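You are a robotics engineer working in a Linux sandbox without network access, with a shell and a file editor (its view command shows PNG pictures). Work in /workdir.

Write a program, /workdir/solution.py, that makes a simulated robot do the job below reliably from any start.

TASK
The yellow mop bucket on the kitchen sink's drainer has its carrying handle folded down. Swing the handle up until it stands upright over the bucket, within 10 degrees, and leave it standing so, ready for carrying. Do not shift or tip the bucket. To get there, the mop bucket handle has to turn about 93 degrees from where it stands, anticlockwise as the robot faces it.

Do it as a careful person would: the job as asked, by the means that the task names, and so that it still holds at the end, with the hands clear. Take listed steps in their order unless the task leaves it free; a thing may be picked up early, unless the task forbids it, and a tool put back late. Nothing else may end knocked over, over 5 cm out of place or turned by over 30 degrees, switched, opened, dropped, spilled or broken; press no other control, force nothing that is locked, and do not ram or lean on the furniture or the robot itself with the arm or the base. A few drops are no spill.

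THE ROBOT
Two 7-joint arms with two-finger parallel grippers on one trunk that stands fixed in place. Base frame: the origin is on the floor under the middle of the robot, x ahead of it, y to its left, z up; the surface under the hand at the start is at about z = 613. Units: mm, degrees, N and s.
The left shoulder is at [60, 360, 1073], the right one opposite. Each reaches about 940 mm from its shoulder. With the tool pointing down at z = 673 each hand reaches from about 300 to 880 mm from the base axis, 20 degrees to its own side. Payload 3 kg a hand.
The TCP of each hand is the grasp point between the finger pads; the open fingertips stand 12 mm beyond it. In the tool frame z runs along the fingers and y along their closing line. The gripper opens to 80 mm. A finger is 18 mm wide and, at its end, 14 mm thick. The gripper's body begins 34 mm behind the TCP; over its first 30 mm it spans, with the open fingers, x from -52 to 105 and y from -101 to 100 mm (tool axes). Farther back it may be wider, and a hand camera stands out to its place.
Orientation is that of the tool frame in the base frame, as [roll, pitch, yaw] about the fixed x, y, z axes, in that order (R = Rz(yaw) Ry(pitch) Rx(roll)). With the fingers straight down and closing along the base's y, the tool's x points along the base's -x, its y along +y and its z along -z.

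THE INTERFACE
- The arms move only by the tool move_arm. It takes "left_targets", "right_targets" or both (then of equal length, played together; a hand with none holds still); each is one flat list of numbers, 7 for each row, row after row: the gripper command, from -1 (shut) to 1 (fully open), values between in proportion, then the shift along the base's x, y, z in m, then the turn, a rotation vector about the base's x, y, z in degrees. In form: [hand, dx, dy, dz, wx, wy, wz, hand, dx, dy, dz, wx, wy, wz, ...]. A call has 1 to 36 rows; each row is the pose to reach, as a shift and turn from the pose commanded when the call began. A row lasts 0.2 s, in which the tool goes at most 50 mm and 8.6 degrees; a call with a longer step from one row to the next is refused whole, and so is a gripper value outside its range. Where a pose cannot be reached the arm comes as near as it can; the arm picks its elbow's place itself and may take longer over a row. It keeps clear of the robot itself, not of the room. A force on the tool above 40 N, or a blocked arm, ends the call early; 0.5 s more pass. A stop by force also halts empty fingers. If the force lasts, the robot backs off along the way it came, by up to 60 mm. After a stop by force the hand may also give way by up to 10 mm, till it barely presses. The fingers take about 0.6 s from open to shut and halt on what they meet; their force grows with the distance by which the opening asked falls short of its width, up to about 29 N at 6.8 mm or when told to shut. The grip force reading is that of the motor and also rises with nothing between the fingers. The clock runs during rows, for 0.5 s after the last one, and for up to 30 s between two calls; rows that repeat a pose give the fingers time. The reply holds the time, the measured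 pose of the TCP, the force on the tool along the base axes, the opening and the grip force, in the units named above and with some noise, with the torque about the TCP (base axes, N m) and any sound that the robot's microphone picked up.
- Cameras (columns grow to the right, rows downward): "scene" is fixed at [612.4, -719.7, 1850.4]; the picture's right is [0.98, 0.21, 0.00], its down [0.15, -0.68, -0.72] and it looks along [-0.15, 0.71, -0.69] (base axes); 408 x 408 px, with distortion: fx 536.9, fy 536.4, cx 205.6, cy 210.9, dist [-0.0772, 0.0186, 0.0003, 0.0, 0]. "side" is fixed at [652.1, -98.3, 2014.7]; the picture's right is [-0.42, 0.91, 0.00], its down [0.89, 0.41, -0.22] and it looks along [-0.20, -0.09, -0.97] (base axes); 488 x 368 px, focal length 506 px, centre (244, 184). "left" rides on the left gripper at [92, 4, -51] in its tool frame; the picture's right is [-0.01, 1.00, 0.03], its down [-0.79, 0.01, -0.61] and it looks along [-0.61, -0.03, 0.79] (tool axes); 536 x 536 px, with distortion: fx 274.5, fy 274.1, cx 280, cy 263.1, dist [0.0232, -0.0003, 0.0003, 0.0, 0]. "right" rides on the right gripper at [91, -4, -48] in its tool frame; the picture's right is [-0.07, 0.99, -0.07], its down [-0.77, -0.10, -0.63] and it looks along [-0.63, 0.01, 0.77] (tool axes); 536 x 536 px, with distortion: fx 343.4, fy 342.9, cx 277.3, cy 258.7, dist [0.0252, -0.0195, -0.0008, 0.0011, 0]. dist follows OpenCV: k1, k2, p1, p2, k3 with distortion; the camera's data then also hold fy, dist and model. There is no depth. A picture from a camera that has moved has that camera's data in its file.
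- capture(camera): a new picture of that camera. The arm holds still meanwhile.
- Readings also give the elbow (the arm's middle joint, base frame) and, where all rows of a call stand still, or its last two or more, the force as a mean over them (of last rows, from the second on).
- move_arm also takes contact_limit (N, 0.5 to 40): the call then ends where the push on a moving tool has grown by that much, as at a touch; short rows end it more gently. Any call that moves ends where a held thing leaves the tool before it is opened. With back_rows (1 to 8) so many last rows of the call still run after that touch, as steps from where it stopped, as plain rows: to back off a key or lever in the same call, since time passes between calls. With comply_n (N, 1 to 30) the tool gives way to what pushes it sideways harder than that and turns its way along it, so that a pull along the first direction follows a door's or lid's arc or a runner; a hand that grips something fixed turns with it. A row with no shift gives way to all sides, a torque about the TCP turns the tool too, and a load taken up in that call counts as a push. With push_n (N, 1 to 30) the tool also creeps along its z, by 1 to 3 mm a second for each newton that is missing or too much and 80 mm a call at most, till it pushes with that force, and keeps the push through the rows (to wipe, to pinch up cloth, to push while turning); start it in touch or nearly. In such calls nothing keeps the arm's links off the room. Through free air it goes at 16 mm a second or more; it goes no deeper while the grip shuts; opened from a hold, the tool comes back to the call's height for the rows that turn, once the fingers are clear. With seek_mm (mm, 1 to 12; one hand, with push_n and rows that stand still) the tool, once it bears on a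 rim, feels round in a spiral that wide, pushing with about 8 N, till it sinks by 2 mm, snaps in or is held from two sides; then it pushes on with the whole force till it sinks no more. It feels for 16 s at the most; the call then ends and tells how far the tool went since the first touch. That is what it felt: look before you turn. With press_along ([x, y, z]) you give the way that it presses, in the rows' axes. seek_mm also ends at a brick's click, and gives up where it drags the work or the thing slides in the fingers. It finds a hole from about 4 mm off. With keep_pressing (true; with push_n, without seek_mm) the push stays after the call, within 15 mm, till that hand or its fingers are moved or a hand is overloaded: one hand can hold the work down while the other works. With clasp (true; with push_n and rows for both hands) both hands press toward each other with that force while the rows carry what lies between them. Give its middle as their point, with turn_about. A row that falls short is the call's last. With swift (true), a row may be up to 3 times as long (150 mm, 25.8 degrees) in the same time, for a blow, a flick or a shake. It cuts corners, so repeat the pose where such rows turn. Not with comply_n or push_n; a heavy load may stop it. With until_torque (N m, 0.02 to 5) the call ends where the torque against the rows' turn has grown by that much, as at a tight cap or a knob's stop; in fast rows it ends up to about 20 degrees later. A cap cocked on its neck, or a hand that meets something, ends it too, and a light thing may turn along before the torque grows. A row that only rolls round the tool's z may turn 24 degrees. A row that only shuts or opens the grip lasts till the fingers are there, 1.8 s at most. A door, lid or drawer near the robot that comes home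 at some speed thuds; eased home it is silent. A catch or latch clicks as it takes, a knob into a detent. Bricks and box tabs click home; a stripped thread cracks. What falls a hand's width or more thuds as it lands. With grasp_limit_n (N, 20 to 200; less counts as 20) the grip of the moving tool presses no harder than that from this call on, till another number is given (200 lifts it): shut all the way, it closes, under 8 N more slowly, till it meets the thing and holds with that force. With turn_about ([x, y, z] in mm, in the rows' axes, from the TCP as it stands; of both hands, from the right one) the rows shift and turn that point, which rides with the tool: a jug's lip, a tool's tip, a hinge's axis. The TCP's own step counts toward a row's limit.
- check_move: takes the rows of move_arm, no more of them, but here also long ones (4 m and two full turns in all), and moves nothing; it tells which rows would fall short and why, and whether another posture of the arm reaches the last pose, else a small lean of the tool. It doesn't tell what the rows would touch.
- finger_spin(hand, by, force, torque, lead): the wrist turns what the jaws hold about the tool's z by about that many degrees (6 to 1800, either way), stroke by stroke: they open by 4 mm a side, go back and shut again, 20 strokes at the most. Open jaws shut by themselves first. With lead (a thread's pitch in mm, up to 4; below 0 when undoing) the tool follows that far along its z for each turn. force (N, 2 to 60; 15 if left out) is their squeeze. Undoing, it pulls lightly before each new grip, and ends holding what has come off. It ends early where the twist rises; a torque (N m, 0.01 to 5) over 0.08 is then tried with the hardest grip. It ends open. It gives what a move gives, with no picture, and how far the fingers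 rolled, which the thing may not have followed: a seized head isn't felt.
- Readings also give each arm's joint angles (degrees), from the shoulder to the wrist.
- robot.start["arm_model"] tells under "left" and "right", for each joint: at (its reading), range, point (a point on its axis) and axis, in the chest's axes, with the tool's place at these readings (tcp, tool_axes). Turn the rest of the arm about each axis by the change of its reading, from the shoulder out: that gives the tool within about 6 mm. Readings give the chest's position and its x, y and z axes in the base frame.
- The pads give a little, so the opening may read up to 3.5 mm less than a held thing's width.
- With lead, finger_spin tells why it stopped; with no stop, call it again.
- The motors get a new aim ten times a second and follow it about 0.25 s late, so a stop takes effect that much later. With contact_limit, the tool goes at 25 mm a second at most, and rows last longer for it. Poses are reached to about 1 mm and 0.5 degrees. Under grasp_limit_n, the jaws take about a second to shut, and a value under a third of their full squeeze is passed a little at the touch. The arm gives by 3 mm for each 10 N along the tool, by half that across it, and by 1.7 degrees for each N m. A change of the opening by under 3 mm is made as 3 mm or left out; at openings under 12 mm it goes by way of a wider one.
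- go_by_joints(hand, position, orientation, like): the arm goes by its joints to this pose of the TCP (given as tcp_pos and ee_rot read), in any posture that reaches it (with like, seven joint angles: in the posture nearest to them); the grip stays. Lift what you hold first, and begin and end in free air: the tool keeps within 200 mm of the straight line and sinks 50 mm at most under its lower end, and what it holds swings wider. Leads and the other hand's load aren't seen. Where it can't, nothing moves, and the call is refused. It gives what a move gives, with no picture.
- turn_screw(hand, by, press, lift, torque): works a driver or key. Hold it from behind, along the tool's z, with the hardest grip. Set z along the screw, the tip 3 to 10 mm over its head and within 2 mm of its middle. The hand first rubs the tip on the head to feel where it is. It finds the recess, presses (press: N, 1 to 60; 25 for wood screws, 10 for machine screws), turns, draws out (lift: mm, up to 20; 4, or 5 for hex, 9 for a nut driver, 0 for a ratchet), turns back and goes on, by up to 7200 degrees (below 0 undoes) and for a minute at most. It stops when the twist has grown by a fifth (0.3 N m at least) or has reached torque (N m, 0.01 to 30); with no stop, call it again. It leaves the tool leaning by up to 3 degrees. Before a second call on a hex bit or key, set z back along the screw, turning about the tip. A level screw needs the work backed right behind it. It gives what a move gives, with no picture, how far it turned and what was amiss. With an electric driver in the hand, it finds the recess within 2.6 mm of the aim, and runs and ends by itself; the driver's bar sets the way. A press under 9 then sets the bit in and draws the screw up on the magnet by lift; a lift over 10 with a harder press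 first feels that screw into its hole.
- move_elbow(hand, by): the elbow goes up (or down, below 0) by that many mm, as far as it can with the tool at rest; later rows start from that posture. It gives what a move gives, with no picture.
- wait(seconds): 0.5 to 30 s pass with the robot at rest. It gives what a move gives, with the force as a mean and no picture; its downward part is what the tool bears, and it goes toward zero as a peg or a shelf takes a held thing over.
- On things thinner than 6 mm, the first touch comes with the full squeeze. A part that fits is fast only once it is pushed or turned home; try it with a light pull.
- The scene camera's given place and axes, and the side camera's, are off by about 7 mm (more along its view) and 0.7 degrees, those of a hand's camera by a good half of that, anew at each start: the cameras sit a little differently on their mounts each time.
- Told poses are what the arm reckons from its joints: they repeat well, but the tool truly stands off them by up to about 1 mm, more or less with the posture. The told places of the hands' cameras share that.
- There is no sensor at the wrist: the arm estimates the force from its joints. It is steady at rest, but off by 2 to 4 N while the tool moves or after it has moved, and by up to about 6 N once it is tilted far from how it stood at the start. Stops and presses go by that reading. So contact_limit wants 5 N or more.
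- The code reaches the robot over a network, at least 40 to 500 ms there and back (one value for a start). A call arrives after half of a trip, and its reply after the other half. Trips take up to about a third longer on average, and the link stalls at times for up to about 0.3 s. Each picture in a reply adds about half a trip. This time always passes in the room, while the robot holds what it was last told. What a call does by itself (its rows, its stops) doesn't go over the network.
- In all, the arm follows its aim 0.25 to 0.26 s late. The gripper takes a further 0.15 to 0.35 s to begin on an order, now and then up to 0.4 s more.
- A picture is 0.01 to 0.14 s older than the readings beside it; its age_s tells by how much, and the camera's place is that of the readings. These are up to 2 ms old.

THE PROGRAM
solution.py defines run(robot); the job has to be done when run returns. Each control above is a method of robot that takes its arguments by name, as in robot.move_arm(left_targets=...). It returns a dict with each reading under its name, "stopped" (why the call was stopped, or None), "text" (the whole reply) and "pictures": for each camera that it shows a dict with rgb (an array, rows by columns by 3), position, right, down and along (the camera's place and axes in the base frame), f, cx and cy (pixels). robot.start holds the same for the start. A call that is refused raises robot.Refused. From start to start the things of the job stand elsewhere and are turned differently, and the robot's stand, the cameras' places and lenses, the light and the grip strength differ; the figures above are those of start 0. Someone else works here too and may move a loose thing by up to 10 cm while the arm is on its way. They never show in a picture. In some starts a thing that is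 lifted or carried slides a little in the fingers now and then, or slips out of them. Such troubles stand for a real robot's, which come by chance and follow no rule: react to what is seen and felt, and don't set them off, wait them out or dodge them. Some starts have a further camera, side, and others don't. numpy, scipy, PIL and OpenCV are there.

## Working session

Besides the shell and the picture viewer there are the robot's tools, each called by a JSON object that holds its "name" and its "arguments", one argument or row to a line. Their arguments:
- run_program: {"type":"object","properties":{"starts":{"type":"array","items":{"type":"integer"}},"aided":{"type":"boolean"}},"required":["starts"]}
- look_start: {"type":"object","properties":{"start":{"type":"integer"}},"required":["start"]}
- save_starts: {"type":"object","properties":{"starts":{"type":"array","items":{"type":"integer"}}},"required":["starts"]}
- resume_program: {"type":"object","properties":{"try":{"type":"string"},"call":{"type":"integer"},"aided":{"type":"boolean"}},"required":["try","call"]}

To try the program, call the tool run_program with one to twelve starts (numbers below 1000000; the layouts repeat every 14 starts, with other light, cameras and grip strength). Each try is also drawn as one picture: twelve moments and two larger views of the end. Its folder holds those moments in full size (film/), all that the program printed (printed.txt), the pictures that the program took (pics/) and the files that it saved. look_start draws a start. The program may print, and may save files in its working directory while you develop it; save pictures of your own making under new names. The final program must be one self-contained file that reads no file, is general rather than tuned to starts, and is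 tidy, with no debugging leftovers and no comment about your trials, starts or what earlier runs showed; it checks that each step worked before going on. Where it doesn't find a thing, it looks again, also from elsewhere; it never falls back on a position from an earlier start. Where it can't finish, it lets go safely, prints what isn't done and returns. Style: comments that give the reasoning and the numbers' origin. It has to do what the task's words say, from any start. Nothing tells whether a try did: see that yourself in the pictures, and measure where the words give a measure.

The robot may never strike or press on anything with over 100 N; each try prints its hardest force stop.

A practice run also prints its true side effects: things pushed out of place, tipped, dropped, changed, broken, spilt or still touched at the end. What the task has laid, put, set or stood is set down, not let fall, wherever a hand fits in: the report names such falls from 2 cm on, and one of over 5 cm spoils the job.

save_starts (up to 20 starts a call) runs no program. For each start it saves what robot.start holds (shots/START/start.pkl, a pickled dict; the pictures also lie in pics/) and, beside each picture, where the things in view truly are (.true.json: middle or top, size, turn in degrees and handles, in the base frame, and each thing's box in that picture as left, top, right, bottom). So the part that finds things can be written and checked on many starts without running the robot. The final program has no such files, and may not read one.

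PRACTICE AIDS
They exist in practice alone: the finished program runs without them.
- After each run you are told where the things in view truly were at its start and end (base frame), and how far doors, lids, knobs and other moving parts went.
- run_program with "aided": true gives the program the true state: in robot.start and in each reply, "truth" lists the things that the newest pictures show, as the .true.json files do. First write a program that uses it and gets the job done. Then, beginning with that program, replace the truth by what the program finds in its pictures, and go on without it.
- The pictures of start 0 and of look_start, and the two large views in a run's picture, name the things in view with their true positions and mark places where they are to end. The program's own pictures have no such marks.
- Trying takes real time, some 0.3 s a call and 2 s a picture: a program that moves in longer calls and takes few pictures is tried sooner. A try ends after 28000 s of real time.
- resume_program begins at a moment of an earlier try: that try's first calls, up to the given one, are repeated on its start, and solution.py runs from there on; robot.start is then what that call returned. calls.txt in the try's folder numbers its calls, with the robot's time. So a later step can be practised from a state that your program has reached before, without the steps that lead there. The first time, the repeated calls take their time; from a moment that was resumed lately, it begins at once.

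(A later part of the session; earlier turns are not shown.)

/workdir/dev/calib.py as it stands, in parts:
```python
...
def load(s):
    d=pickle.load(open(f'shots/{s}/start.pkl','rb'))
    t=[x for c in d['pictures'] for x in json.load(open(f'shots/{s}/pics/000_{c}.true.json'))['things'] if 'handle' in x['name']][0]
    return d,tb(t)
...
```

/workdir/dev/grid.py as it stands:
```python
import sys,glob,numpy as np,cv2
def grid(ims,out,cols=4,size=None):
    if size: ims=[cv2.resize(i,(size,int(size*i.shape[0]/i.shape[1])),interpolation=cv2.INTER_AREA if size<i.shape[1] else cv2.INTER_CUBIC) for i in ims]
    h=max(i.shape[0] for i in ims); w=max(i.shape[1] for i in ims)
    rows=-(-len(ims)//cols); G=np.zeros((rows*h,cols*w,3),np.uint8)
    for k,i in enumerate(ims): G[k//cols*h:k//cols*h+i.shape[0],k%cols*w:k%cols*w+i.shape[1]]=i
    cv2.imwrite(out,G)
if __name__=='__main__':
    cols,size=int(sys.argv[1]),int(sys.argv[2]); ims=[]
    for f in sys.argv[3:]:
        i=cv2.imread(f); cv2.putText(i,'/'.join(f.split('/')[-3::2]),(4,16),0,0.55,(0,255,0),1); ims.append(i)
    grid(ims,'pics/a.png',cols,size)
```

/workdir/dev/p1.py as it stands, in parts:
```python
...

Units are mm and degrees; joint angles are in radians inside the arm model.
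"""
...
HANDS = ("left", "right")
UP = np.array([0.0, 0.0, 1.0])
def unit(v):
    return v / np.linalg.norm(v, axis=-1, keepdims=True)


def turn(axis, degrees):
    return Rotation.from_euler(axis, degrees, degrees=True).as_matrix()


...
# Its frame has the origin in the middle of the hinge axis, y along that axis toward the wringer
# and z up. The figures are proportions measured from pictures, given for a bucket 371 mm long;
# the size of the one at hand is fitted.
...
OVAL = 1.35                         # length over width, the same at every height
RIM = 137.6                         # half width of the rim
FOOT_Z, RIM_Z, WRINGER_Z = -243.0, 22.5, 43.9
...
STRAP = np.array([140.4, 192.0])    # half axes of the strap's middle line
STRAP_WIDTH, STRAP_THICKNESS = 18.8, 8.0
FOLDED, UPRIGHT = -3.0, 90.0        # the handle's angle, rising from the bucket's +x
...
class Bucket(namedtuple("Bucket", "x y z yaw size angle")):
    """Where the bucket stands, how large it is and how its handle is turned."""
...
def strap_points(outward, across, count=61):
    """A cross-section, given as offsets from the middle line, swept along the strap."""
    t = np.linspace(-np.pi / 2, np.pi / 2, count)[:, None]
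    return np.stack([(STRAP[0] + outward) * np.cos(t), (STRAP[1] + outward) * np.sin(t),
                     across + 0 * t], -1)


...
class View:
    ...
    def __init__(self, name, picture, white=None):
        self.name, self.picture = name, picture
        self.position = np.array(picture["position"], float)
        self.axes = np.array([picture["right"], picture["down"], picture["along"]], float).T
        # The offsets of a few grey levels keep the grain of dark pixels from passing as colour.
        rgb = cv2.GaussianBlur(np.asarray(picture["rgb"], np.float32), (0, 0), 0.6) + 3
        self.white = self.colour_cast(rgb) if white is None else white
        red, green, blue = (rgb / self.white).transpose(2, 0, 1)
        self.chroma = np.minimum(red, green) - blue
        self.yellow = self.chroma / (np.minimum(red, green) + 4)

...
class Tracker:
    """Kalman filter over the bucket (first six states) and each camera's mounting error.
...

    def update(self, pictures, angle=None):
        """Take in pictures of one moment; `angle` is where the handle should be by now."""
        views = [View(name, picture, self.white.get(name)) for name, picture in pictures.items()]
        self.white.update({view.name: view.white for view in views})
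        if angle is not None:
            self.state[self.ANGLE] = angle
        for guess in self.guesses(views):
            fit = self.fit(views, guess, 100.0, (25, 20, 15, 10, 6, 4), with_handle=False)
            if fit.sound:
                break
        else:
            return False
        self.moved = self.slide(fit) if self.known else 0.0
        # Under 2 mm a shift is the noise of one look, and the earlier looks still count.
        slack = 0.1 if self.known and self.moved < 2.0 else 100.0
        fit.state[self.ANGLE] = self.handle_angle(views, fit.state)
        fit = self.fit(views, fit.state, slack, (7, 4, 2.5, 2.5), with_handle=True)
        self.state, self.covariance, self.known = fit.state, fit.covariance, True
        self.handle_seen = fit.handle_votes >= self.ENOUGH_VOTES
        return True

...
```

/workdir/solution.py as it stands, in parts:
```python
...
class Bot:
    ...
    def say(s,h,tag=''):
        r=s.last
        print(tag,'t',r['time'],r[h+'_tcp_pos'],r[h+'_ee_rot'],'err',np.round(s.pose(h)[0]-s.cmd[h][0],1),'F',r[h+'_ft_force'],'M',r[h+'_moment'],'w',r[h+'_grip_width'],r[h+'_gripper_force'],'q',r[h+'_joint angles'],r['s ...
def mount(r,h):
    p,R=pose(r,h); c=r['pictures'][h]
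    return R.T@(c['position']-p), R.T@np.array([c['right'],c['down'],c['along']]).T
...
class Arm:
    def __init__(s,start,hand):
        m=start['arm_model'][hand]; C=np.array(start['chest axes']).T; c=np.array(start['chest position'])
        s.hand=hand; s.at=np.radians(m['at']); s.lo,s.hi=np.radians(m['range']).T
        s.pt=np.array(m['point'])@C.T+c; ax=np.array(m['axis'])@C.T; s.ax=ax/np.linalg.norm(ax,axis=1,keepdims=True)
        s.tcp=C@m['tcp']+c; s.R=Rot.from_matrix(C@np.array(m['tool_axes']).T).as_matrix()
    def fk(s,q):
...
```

```bash
cd /workdir && cat > dev/p2.py <<'E'


# ---------------------------------------------------------------------------------------------
# The arms' reach and the room they need
# ---------------------------------------------------------------------------------------------

Pose = namedtuple("Pose", "position axes")

# From the gripper's data, in the tool frame.
FINGERTIP, FINGER_WIDTH, FINGER_THICKNESS, FULL_OPENING = 12.0, 18.0, 14.0, 80.0
PALM = np.array([(x, y, z) for z in (-34, -85) for x, y in [
    *product((-25, 0, 35), (-101, -50, 0, 50, 101)), *product((-52, 70, 105), (-25, 25))]], float)
FINGERS = np.array([(0, y, FINGERTIP) for y in (-54, -27, 0, 27, 54)], float)

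# The sink unit is over 600 mm deep and the robot needs 300 mm to stand before it, so wall and
# taps are out of the way of an arm that keeps short of this x.
FORWARD_LIMIT = 880.0
MAST_RADIUS = 80.0      # the robot's own mast, round the base axis


class Arm:
    """Kinematics of one arm, for many postures at once (one per row)."""

    def __init__(self, start, hand):
        model = start["arm_model"][hand]
        chest, origin = np.array(start["chest axes"]).T, np.array(start["chest position"])
        self.reference = np.radians(model["at"])
        self.low, self.high = np.radians(model["range"]).T
        chain = np.array([*model["point"], model["tcp"]]) @ chest.T + origin
        self.shoulder, self.links = chain[0], np.diff(chain, axis=0)
        self.axes = unit(np.array(model["axis"]) @ chest.T)
        self.tool = Rotation.from_matrix(chest @ np.array(model["tool_axes"]).T).as_matrix()

    def forward(self, q):
        """The tool's pose, and a point and the axis of each joint."""
        frame, point = np.tile(np.eye(3), (len(q), 1, 1)), np.tile(self.shoulder, (len(q), 1))
        points, axes = [], []
        for angle, axis, link in zip((q - self.reference).T, self.axes, self.links):
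            points.append(point)
            axes.append(frame @ axis)
            frame = frame @ Rotation.from_rotvec(np.outer(angle, axis)).as_matrix()
            point = point + frame @ link
        return Pose(point, frame @ self.tool), np.stack(points, 1), np.stack(axes, 1)

    def solve(self, q, poses, steps, relax=0.1):
        """Damped least squares from q, drifting off the joint limits: postures and success."""
        position, axes = (np.array(column) for column in zip(*poses))
        q = np.broadcast_to(q, (len(position), 7))
        lever = 300.0   # makes mm and radians comparable
        for left in range(steps, -1, -1):
            tool, points, joint_axes = self.forward(q)
            error = np.hstack([(position - tool.position) / lever,
                               Rotation.from_matrix(axes @ tool.axes.swapaxes(1, 2)).as_rotvec()])
            if not left:
                return q, np.linalg.norm(error, axis=1) < 1 / lever
            moves = np.dstack([np.cross(joint_axes, tool.position[:, None] - points) / lever,
                               joint_axes])
            jacobian = moves.swapaxes(1, 2)
            off_centre = (2 * q - self.low - self.high) / (self.high - self.low)
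            drift = -(relax if left > 3 else 0) * off_centre[..., None] ** 3
            step = (drift + moves @ np.linalg.solve(jacobian @ moves + 0.002 * np.eye(6),
                                                    error[..., None] - jacobian @ drift))[..., 0]
            step /= np.maximum(1, 2 * np.abs(step).max(1, keepdims=True))
            q = np.clip(q + step, self.low, self.high)

    def slack(self, q):
        """Degrees to the nearest joint limit; the elbow is straight at a reading of 27."""
        to_limit = np.degrees(np.minimum(q - self.low, self.high - q).min(1))
        return np.minimum(to_limit, np.degrees(q[:, 3]) - 27)

    def body(self, q, hand_points):
        """Points on the hand, and balls that enclose elbow, forearm and wrist: centres, radii."""
        tool, joints, _ = self.forward(q)
        elbow, wrist = joints[:, 3], joints[:, 4]
        balls = [(joints[:, 2], 90), (elbow, 100), ((2 * elbow + wrist) / 3, 80),
                 ((elbow + 2 * wrist) / 3, 110), (wrist, 110), (joints[:, 6], 80),
                 (tool.position - 130 * tool.axes[:, :, 2], 70)]
        hand = tool.position[:, None] + hand_points @ tool.axes.swapaxes(1, 2)
        return (np.hstack([hand, np.stack([centre for centre, _ in balls], 1)]),
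                np.r_[np.zeros(len(hand_points)), [radius for _, radius in balls]])

    def room_gap(self, q, bucket):
        """Distance to the forward limit, the drainer's level or the mast."""
        centres, radii = self.body(q, PALM)
        drainer = bucket.z + FOOT_Z * bucket.size
        return (np.min([FORWARD_LIMIT - centres[..., 0], centres[..., 2] - drainer,
                        np.linalg.norm(centres[..., :2], axis=2) - MAST_RADIUS], 0) - radii).min(1)

    def bucket_gap(self, q, bucket, at_work=False):
        """Distance to the bucket. At work, the fingers and the raised handle don't count."""
        centres, radii = self.body(q, PALM if at_work else np.vstack([PALM, FINGERS]))
        # The bucket is taken as an oval column out to the folded strap and up to the wringer.
        local = (centres - bucket.pivot) @ bucket.frame()
        half = bucket.size * (STRAP + STRAP_WIDTH / 2)
        ratio = np.linalg.norm(local[..., :2] / half, axis=2)
        beside = (ratio - 1) * ratio / (np.linalg.norm(local[..., :2] / half ** 2, axis=2) + 1e-9)
        above = local[..., 2] - WRINGER_Z * bucket.size
        gap = np.where(np.minimum(beside, above) > 0, np.hypot(beside, above),
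                       np.maximum(beside, above))
        if not at_work:
            strap = bucket.place(strap_points(STRAP_WIDTH / 2, 0, 31)[:, 0], bucket.angle)
            gap = np.minimum(gap, np.linalg.norm(centres[:, :, None] - strap, axis=3).min(2))
        return (gap - radii).min(1)

    def way_is_clear(self, q_from, q_to, bucket):
        way = np.linspace(q_from, q_to, 40)
        return self.bucket_gap(way, bucket).min() > 35 and self.room_gap(way, bucket).min() > -20


# ---------------------------------------------------------------------------------------------
# Planning
# ---------------------------------------------------------------------------------------------

# Round the folded strap, jaws this wide put the upper fingertip level with the rim: it can't
# slip under the rim and tip the bucket on the way up.
FORK_OPENING = 32.0
RIM_GAP = 3.0           # fingertips to rim while passing it; that leaves 9 mm of strap to lift
PINCH_DEPTH = 10.0      # so much further in, the pads cover the strap's whole width
LET_GO = 60.0           # so far back, the fingertips are 50 mm clear of the strap
# Stops on the way in, as (back, up). At the first the whole hand, 101 mm to each side of the
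# TCP, is still above the wringer.
WAY_IN = ((90.0, 180.0), (70.0, 80.0), (55.0, 0.0), (20.0, 0.0))


class Hold(namedtuple("Hold", "hand place skew flip")):
    """A way to take the strap: `place` degrees round the oval from its middle, the fingers in its
    plane and `skew` degrees off square, and the hand either way up."""

    def pose(self, bucket, angle, back=0.0, up=0.0):
        """The tool with the handle at `angle`, drawn `back` from where it just passes the rim."""
        cos, sin, _ = turn("z", self.place)[:, 0]
        outward = unit(np.array([cos, sin / OVAL, 0]))
        z, y = -turn("z", self.skew) @ outward, self.flip * UP
        corner = FINGER_WIDTH / 2 * abs(np.sin(np.radians(self.skew)))
        tip = bucket.size * RIM * np.array([cos, OVAL * sin, 0]) + (RIM_GAP + corner) * outward
        frame = bucket.frame(angle)
        return Pose(bucket.pivot + frame @ (tip - (FINGERTIP + back) * z) + up * UP,
                    frame @ np.column_stack([np.cross(y, z), y, z]))

    def lever(self, bucket):
        return bucket.size * RIM * np.cos(np.radians(self.place)) + RIM_GAP

    def pinch_angle(self, bucket):
        """The angle from which the lower finger can go in deep, over rim and wringer."""
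        radius = self.lever(bucket) - PINCH_DEPTH - FINGER_WIDTH / 2
        below = FORK_OPENING / 2 + FINGER_THICKNESS
        height = WRINGER_Z * bucket.size + RIM_GAP
        rise = np.degrees(np.arctan2(below, radius) + np.arcsin(height / np.hypot(radius, below)))
        return np.clip(bucket.angle, rise, 180 - rise)


def plan_holds(arm, hand, q_now, bucket):
    """The holds that this arm can carry through, as (cost, hold, posture at the first stop)."""
    # The places leave out 10 to 35 degrees, where the fingers would meet the wringer's clip.
    places = (-60, -52, -45, -37, -30, -20, -10, 0, 38, 45, 52, 60)
    holds = 8 * [Hold(hand, *choice) for choice in product(places, (-15, 0, 15), (1, -1))]
    scatter = np.random.default_rng(0).normal(size=(len(holds), 7))
    q = np.clip(q_now + scatter * [0.7, 0.5, 0.9, 0.2, 1.0, 0.5, 1.3], arm.low, arm.high)
    way = ([(bucket.angle, *stop) for stop in WAY_IN]
           + [(angle,) for angle in np.linspace(bucket.angle, UPRIGHT, 8)] + [(UPRIGHT, LET_GO)])
    postures, possible, slack, room = [], True, np.inf, np.inf
    for stop in way:
        poses = {hold: hold.pose(bucket, *stop) for hold in set(holds)}
        steps, relax = (6, 0.1) if postures else (30, 0.3)
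        q, reached = arm.solve(q, [poses[hold] for hold in holds], steps, relax)
        postures.append(q)
        possible &= reached & (arm.bucket_gap(q, bucket, at_work=True) > 12)
        slack, room = np.minimum(slack, arm.slack(q)), np.minimum(room, arm.room_gap(q, bucket))
    pace = np.degrees(np.abs(np.diff(postures, axis=0)).max((0, 2)))    # high near a singularity
    possible &= (slack > 3) & (room > 0) & (pace < 45)
    # Best is a square hold with a long lever, in an easy posture near the present one.
    place, skew = np.array([(hold.place, hold.skew) for hold in holds]).T
    cost = (30 / np.cos(np.radians(place)) + 0.7 * np.abs(skew) + 1.5 * np.maximum(0, 28 - slack)
            + 0.7 * np.maximum(0, pace - 15) + 0.2 * np.maximum(0, 80 - room)
            + np.abs(postures[0] - q_now).sum(1))
    best = {}
    for i in sorted(np.flatnonzero(possible), key=cost.__getitem__):
        best.setdefault(holds[i], (cost[i], holds[i], postures[0][i]))
    return list(best.values())


def plan_viewpoints(arm, mount, q_now, bucket, wish):
    """Poses and postures that aim the hand's camera at the bucket, nearest to the wish first.

    The wish is: degrees outward from the line to the shoulder, elevation, distance and roll.
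    """
    changes = sorted(product((0, -1, 1), (0, -1, 1, -2), (0, -1, 1, 2), (0, -1, 1, -2, 2)),
                     key=lambda change: np.square(change).sum())
    to_shoulder = unit((arm.shoulder - bucket.pivot) * [1, 1, 0])
    poses = []
    for outward, elevation, distance, roll in wish + np.array(changes) * [20, 9, 50, 18]:
        level = turn("z", -np.sign(arm.shoulder[1]) * outward) @ to_shoulder
        along = -unit(level + np.tan(np.radians(elevation)) * UP)
        right = unit(np.cross(UP, along))   # the cameras are mounted upside down
        axes = np.column_stack([right, np.cross(along, right), along]) @ turn("z", roll)
        # Tilted by 10 degrees, the camera has the bucket clear of the fingers.
        axes = axes @ turn("x", -10) @ mount.axes.T
        poses.append(Pose(bucket.pivot - distance * along - axes @ mount.position, axes))
    q, reached = arm.solve(q_now, poses, 30, relax=0.3)
    fine = (reached & (arm.slack(q) > 8) & (arm.room_gap(q, bucket) > 0)
            & (arm.bucket_gap(q, bucket) > 110))
    return [(poses[i], q[i]) for i in np.flatnonzero(fine)]


def plan_step_away(arm, q_now, pose, bucket):
    """The straight 130 mm shift that gains most room from the bucket without first nearing it."""
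    directions = unit(np.array([d for d in product((-1, 0, 1), (-1, 0, 1), (0, 0.4, 1)) if any(d)]))
    q, fine = q_now, True
    start = arm.bucket_gap(q_now[None], bucket)[0]
    for distance in np.linspace(0, 130, 11)[1:]:
        poses = [Pose(pose.position + distance * d, pose.axes) for d in directions]
        q, reached = arm.solve(q, poses, 5)
        gap = arm.bucket_gap(q, bucket)
        fine &= reached & (arm.slack(q) > 5) & (arm.room_gap(q, bucket) > 0) & (gap > start - 3)
    gain = gap + 40 * directions[:, 2] + 2 * np.minimum(arm.slack(q), 25)
    return poses[np.argmax(np.where(fine, gain, -np.inf))] if fine.any() else None


# ---------------------------------------------------------------------------------------------
# Moving
# ---------------------------------------------------------------------------------------------

class Setback(Exception):
    """A step didn't work; the job may be taken up again after letting go."""


class Hand:
    """One arm's motions. Rows count from the commanded pose, so that is kept here as `aim`."""

    def __init__(self, robot, name):
        self.robot, self.name, self.reading = robot, name, robot.start
        self.arm = Arm(robot.start, name)
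        self.aim, self.home = self.pose, (self.pose, self.joints)
        self.opening = FULL_OPENING
        camera = robot.start["pictures"][name]
        axes = np.array([camera["right"], camera["down"], camera["along"]]).T
        self.mount = Pose((camera["position"] - self.aim.position) @ self.aim.axes,
                          Rotation.from_matrix(self.aim.axes.T @ axes).as_matrix())

    def read(self, what):
        return np.array(self.reading[f"{self.name}_{what}"], float)

    @property
    def pose(self):
        return Pose(self.read("tcp_pos"), turn("xyz", self.read("ee_rot")))

    @property
    def joints(self):
        return np.radians(self.read("joint angles"))

    def offset(self, pose):
        """Shift and rotation vector from the aim to a pose."""
        rotation = Rotation.from_matrix(pose.axes @ self.aim.axes.T)
        return pose.position - self.aim.position, rotation.as_rotvec(degrees=True)

    def targets(self, poses):
        command = 2 * self.opening / FULL_OPENING - 1
        rows = [(command, *(shift / 1000), *twist) for shift, twist in map(self.offset, poses)]
        return {f"{self.name}_targets": np.ravel(rows).tolist()}

    def arrive(self, reading, pose):
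        self.reading, self.aim = reading, pose
        shift, twist = map(np.linalg.norm, self.offset(self.pose))
        # Poses are reached to 1 mm. Where it stops or falls short, the robot aims at where it is.
        if reading["stopped"] or shift > 1.5 or twist > 1.5:
            self.aim = self.pose
        if reading["stopped"] or shift > 4 or twist > 3:
            raise Setback(reading["stopped"] or f"the {self.name} hand fell {shift:.0f} mm short")

    def follow(self, poses, **options):
        """One row for each pose, 36 to a call."""
        for first in range(0, len(poses), 36):
            rows = poses[first:first + 36]
            self.arrive(self.robot.move_arm(**self.targets(rows), **options), rows[-1])

    def can_follow(self, poses):
        return "fall short" not in self.robot.check_move(**self.targets(poses))["text"]

    def line(self, pose, speed, **options):
        """Straight to a pose at `speed` mm/s; a row lasts 0.2 s and may turn by 8.6 degrees."""
        shift, twist = self.offset(pose)
        count = 1 + int(max(np.linalg.norm(shift) / (0.2 * speed), np.linalg.norm(twist) / 7))
        self.follow([Pose(self.aim.position + part * shift,
                          Rotation.from_rotvec(part * twist, degrees=True).as_matrix()
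                          @ self.aim.axes) for part in np.arange(1, count + 1) / count], **options)

    def set_jaws(self, opening):
        self.opening = opening
        self.follow([self.aim] * 4)     # the fingers start up to 0.75 s late and take 0.6 s

    def travel(self, pose, q, bucket):
        """By the joints through free air, if need be by way of the start pose. False if barred."""
        for way in ([(pose, q)], [self.home, (pose, q)]):
            postures = [self.joints] + [posture for _, posture in way]
            if not all(self.arm.way_is_clear(a, b, bucket) for a, b in zip(postures, postures[1:])):
                continue
            try:
                for stop, posture in way:
                    angles = Rotation.from_matrix(stop.axes).as_euler("xyz", degrees=True)
                    self.arrive(self.robot.go_by_joints(
                        hand=self.name, position=stop.position.tolist(),
                        orientation=angles.tolist(), like=np.degrees(posture).tolist()), stop)
                return True
            except self.robot.Refused:
                continue
        return False

    def go_to_view(self, bucket, wish):
        choices = plan_viewpoints(self.arm, self.mount, self.joints, bucket, wish)
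        return any(self.travel(pose, q, bucket) for pose, q in choices[:8])

    def step_away(self, bucket):
        pose = plan_step_away(self.arm, self.joints, self.aim, bucket)
        if pose is not None and self.can_follow([pose]):
            self.line(pose, speed=100)


# ---------------------------------------------------------------------------------------------
# The job
# ---------------------------------------------------------------------------------------------

ATTEMPTS = 6
GOOD_LEAN, ALLOWED_LEAN = 5.0, 10.0     # aim for half of what the task allows
TOUCH = 10.0    # N; the force reading is itself off by up to 6 N with the tool tilted
# Viewpoints: the free hand watches from its own side, out of the way. The working hand looks
# with its camera rolled to either side, which makes a mounting error show with opposite signs.
WATCH = (25, 40, 520, 0)
SURVEY = ((0, 45, 480, 60), (0, 55, 330, -60))


class Job:
    def __init__(self, robot):
        self.robot = robot
        self.hands = {name: Hand(robot, name) for name in HANDS}
        self.cameras = list(robot.start["pictures"])
        self.tracker = Tracker(self.cameras)
        self.worker = None      # the hand that is down at the bucket
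        self.surveyed = set()
        self.barred = set()     # holds that the robot turned out not to reach
        self.deeper = 0.0       # added to the reach under the strap once it has slid off

    @property
    def bucket(self):
        return self.tracker.bucket

    @property
    def lean(self):
        return abs(self.bucket.angle - UPRIGHT) if self.tracker.handle_seen else np.inf

    def sees_bucket(self, angle=None):
        pictures = {name: self.robot.capture(camera=name)["pictures"][name]
                    for name in self.cameras}
        return self.tracker.update(pictures, angle)

    def look(self, angle=None):
        # The second go is for a bucket that was being moved between the pictures.
        if not (self.sees_bucket(angle) or self.sees_bucket(angle)):
            raise Setback("the bucket is out of sight")

    def search(self):
        """Sweep both hands' cameras across the sink from the start poses, high above it."""
        if self.tracker.known and not all([hand.travel(*hand.home, self.bucket)
                                           for hand in self.hands.values()]):
            raise Setback("the bucket is out of sight and the way up isn't clear")
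        for yaws in ((-25, 25), (-45, -20), (20, 45)):
            for hand, yaw in zip(self.hands.values(), yaws):
                home, _ = hand.home
                hand.line(Pose(home.position, turn("z", yaw) @ turn("y", -15) @ home.axes), 100)
            if self.sees_bucket():
                return
        raise Setback("the bucket wasn't found")

    def holds(self, hands):
        plans = [plan for hand in hands
                 for plan in plan_holds(hand.arm, hand.name, hand.joints, self.bucket)
                 if plan[1] not in self.barred]
        if not plans:
            raise Setback("no hand can follow the handle's swing from here")
        return [(hold, q) for _, hold, q in sorted(plans, key=lambda plan: plan[0])]

    def survey(self):
        """Pick the working hand, post the other as a watcher and measure the bucket closely."""
        hold, _ = self.holds(self.hands.values())[0]
        hand = self.hands[hold.hand]
        watcher, = (other for other in self.hands.values() if other is not hand)
        watcher.go_to_view(self.bucket, WATCH)
        self.look()
        if hand not in self.surveyed:
            for *place, roll in SURVEY:
                # The last roll is toward the way that the hand has to turn for its hold.
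                side = np.sign(hold.pose(self.bucket, FOLDED).axes[2, 1])
                if hand.go_to_view(self.bucket, (*place, side * roll)):
                    self.look()
            self.surveyed.add(hand)
        return hand

    def approach(self, hand):
        """Bring the open jaws up to the strap, looking again at each stop."""
        for hold, q in self.holds([hand])[:8]:
            if hand.travel(hold.pose(self.bucket, self.bucket.angle, *WAY_IN[0]), q, self.bucket):
                break
            self.barred.add(hold)
        else:
            raise Setback(f"the {hand.name} hand found no clear way to the handle")
        hand.set_jaws(FORK_OPENING)
        if abs(hand.read("grip_width") - FORK_OPENING) > 4:
            raise Setback("the jaws didn't open as asked")
        for number, stop in enumerate(WAY_IN):
            self.look()
            bucket = self.bucket
            # A small change is made up for on the way; a large one needs a new plan.
            shift, _ = hand.offset(hold.pose(bucket, bucket.angle, *stop))
            if np.linalg.norm(shift) > stop[0] / 4:
                self.barred.clear()
                raise Setback(f"the handle is {np.linalg.norm(shift):.0f} mm from where it was")
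            rest = [hold.pose(bucket, bucket.angle, *later) for later in WAY_IN[number + 1:]]
            swing = [hold.pose(bucket, angle) for angle in np.linspace(bucket.angle, UPRIGHT, 20)]
            if not hand.can_follow(rest + swing + [hold.pose(bucket, UPRIGHT, LET_GO)]):
                self.barred.add(hold)
                raise Setback(f"the {hand.name} arm can't follow the swing in this posture")
            if rest:
                self.worker = hand
                hand.line(rest[0], speed=25, contact_limit=TOUCH)
        if not self.tracker.handle_seen:
            raise Setback("the handle isn't to be seen before the fingers")
        return hold

    def swing_up(self, hand, hold):
        bucket = self.bucket
        angle = hold.pinch_angle(bucket)

        def arc(start, end, back):
            # Rows of 3 degrees stay within 0.05 mm of the arc and are too slow to fling the strap.
            angles = np.linspace(start, end, 2 + int(abs(end - start) / 3))[1:]
            return [hold.pose(bucket, a, back) for a in angles]

        hand.line(hold.pose(bucket, bucket.angle, -self.deeper), speed=20, contact_limit=TOUCH)
        if angle != bucket.angle:
            # A pinch on the 9 mm beside the rim would squeeze the strap out or jam the fingers
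            # against the rim. Lying loose on the lower finger, it can do neither.
            hand.follow(arc(bucket.angle, angle, -self.deeper), contact_limit=TOUCH)
            lag = np.degrees((FORK_OPENING - STRAP_THICKNESS) / 2 / hold.lever(bucket))
            expected = angle - lag * np.sign(angle - bucket.angle)
            self.look(expected)
            if self.tracker.moved > 8:
                raise Setback(f"the bucket has moved by {self.tracker.moved:.0f} mm")
            if abs(self.bucket.angle - angle) > lag + 5:
                self.deeper = min(self.deeper + RIM_GAP / 2, RIM_GAP)
                raise Setback("the handle didn't come up with the finger")
            bucket = self.bucket
        hand.line(hold.pose(bucket, angle, -PINCH_DEPTH), speed=20, contact_limit=TOUCH)
        hand.set_jaws(0.0)
        self.check_pinch(hand)
        hand.follow(arc(angle, UPRIGHT, -PINCH_DEPTH), contact_limit=2 * TOUCH)
        self.tracker.expect(UPRIGHT)
        self.check_pinch(hand)

    def check_pinch(self, hand):
        # The pads give, so the opening may read up to 3.5 mm less than the strap is thick.
        if abs(hand.read("grip_width") - STRAP_THICKNESS * self.bucket.size) > 4:
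            raise Setback("the handle isn't between the fingers")

    def let_go(self):
        """Open, draw the fingers straight off the strap and get well clear."""
        hand, self.worker = self.worker, None
        if hand is None:
            return
        hand.set_jaws(FORK_OPENING)
        position, axes = hand.aim
        hand.line(Pose(position - LET_GO * axes[:, 2], axes), speed=40)
        self.sees_bucket()
        hand.step_away(self.bucket)

    def attempt(self):
        try:
            hand = self.survey()
            if self.lean > GOOD_LEAN:
                self.swing_up(hand, self.approach(hand))
        finally:
            self.let_go()

    def run(self):
        in_sight = self.tracker.update(self.robot.start["pictures"])
        for _ in range(ATTEMPTS):
            try:
                if not in_sight:
                    self.search()
                self.attempt()
            except (Setback, self.robot.Refused) as why:
                print(f"Setback: {why}.")
            # Judge only after a pause, so that a handle that sinks back is noticed.
            self.robot.wait(seconds=2)
            in_sight = self.sees_bucket()
            if in_sight and self.lean <= GOOD_LEAN:
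                break
        if in_sight and self.lean < ALLOWED_LEAN:
            print(f"Done: the handle stands {self.lean:.1f} degrees off upright.")
        else:
            print("Not done: the handle wasn't seen standing upright.")


def run(robot):
    Job(robot).run()
E
python3 - <<'E'
s=open('/workdir/dev/p1.py').read()
s=s.replace('''    def update(self, pictures, angle=None):
        """Take in pictures of one moment; `angle` is where the handle should be by now."""''','''    def expect(self, angle):
        """Where the handle should be by now; the next look tests that first."""
        self.state[self.ANGLE], self.handle_seen = angle, False

    def update(self, pictures):
        """Take in pictures of one moment. False if they don't show the bucket."""''')
s=s.replace('''        if angle is not None:
            self.state[self.ANGLE] = angle
''','')
open('/workdir/dev/p1.py','w').write(s)
s=open('/workdir/dev/p2.py').read()
s=s.replace("def sees_bucket(self, angle=None)","def sees_bucket(self)").replace("update(pictures, angle)","update(pictures)").replace("def look(self, angle=None)","def look(self)").replace("sees_bucket(angle)","sees_bucket()").replace("            self.look(expected)\n","            self.look()\n").replace("expected = angle - lag * np.sign(angle - bucket.angle)","self.tracker.expect(angle - lag * np.sign(angle - bucket.angle))")
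open('/workdir/dev/p2.py','w').write(s)
E
cat > dev/mk.sh <<'E'
cd /workdir; cat dev/p1.py dev/p2.py > dev/sol.py; cat dev/sol.py "$@" > solution.py
E
bash dev/mk.sh
cat > dev/tplan.py <<'E'
import sys,time; sys.path.insert(0,'dev')
from calib import load
from sol import *
import types
np.set_printoptions(suppress=True,linewidth=200)
I=lambda q:np.degrees(q).round().astype(int).tolist()
for s in range(14):
    d,b=load(s); b=Bucket(*b); J=Job(types.SimpleNamespace(start=d)); t0=time.time()
    H=J.holds(J.hands.values()); hold,q=H[0]; hand=J.hands[hold.hand]; o=[h for h in J.hands.values() if h is not hand][0]
    w=plan_viewpoints(o.arm,o.mount,o.joints,b,WATCH)
    print(s,len(H),tuple(hold),I(q),'watch',len(w),w[0][0].position.round(),o.arm.way_is_clear(o.joints,w[0][1],b),end=' ')
    for side in (1,-1):
        qq=hand.joints; tot=0; cl=[]
        for *pl,roll in SURVEY:
            v=plan_viewpoints(hand.arm,hand.mount,qq,b,(*pl,side*roll)); tot+=np.abs(v[0][1]-qq).max(); cl.append(int(hand.arm.way_is_clear(qq,v[0][1],b))); qq=v[0][1]
        cl.append(int(hand.arm.way_is_clear(qq,q,b))); print('|',round(tot+np.abs(q-qq).max(),1),cl,end=' ')
    print(round(time.time()-t0,1))
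E
OMP_NUM_THREADS=1 python3 dev/tplan.py
```

```text
Traceback (most recent call last):
  File "/workdir/dev/tplan.py", line 9, in <module>
    H=J.holds(J.hands.values()); hold,q=H[0]; hand=J.hands[hold.hand]; o=[h for h in J.hands.values() if h is not hand][0]
  File "/workdir/dev/sol.py", line 794, in holds
    raise Setback("no hand can follow the handle's swing from here")
sol.Setback: no hand can follow the handle's swing from here
```

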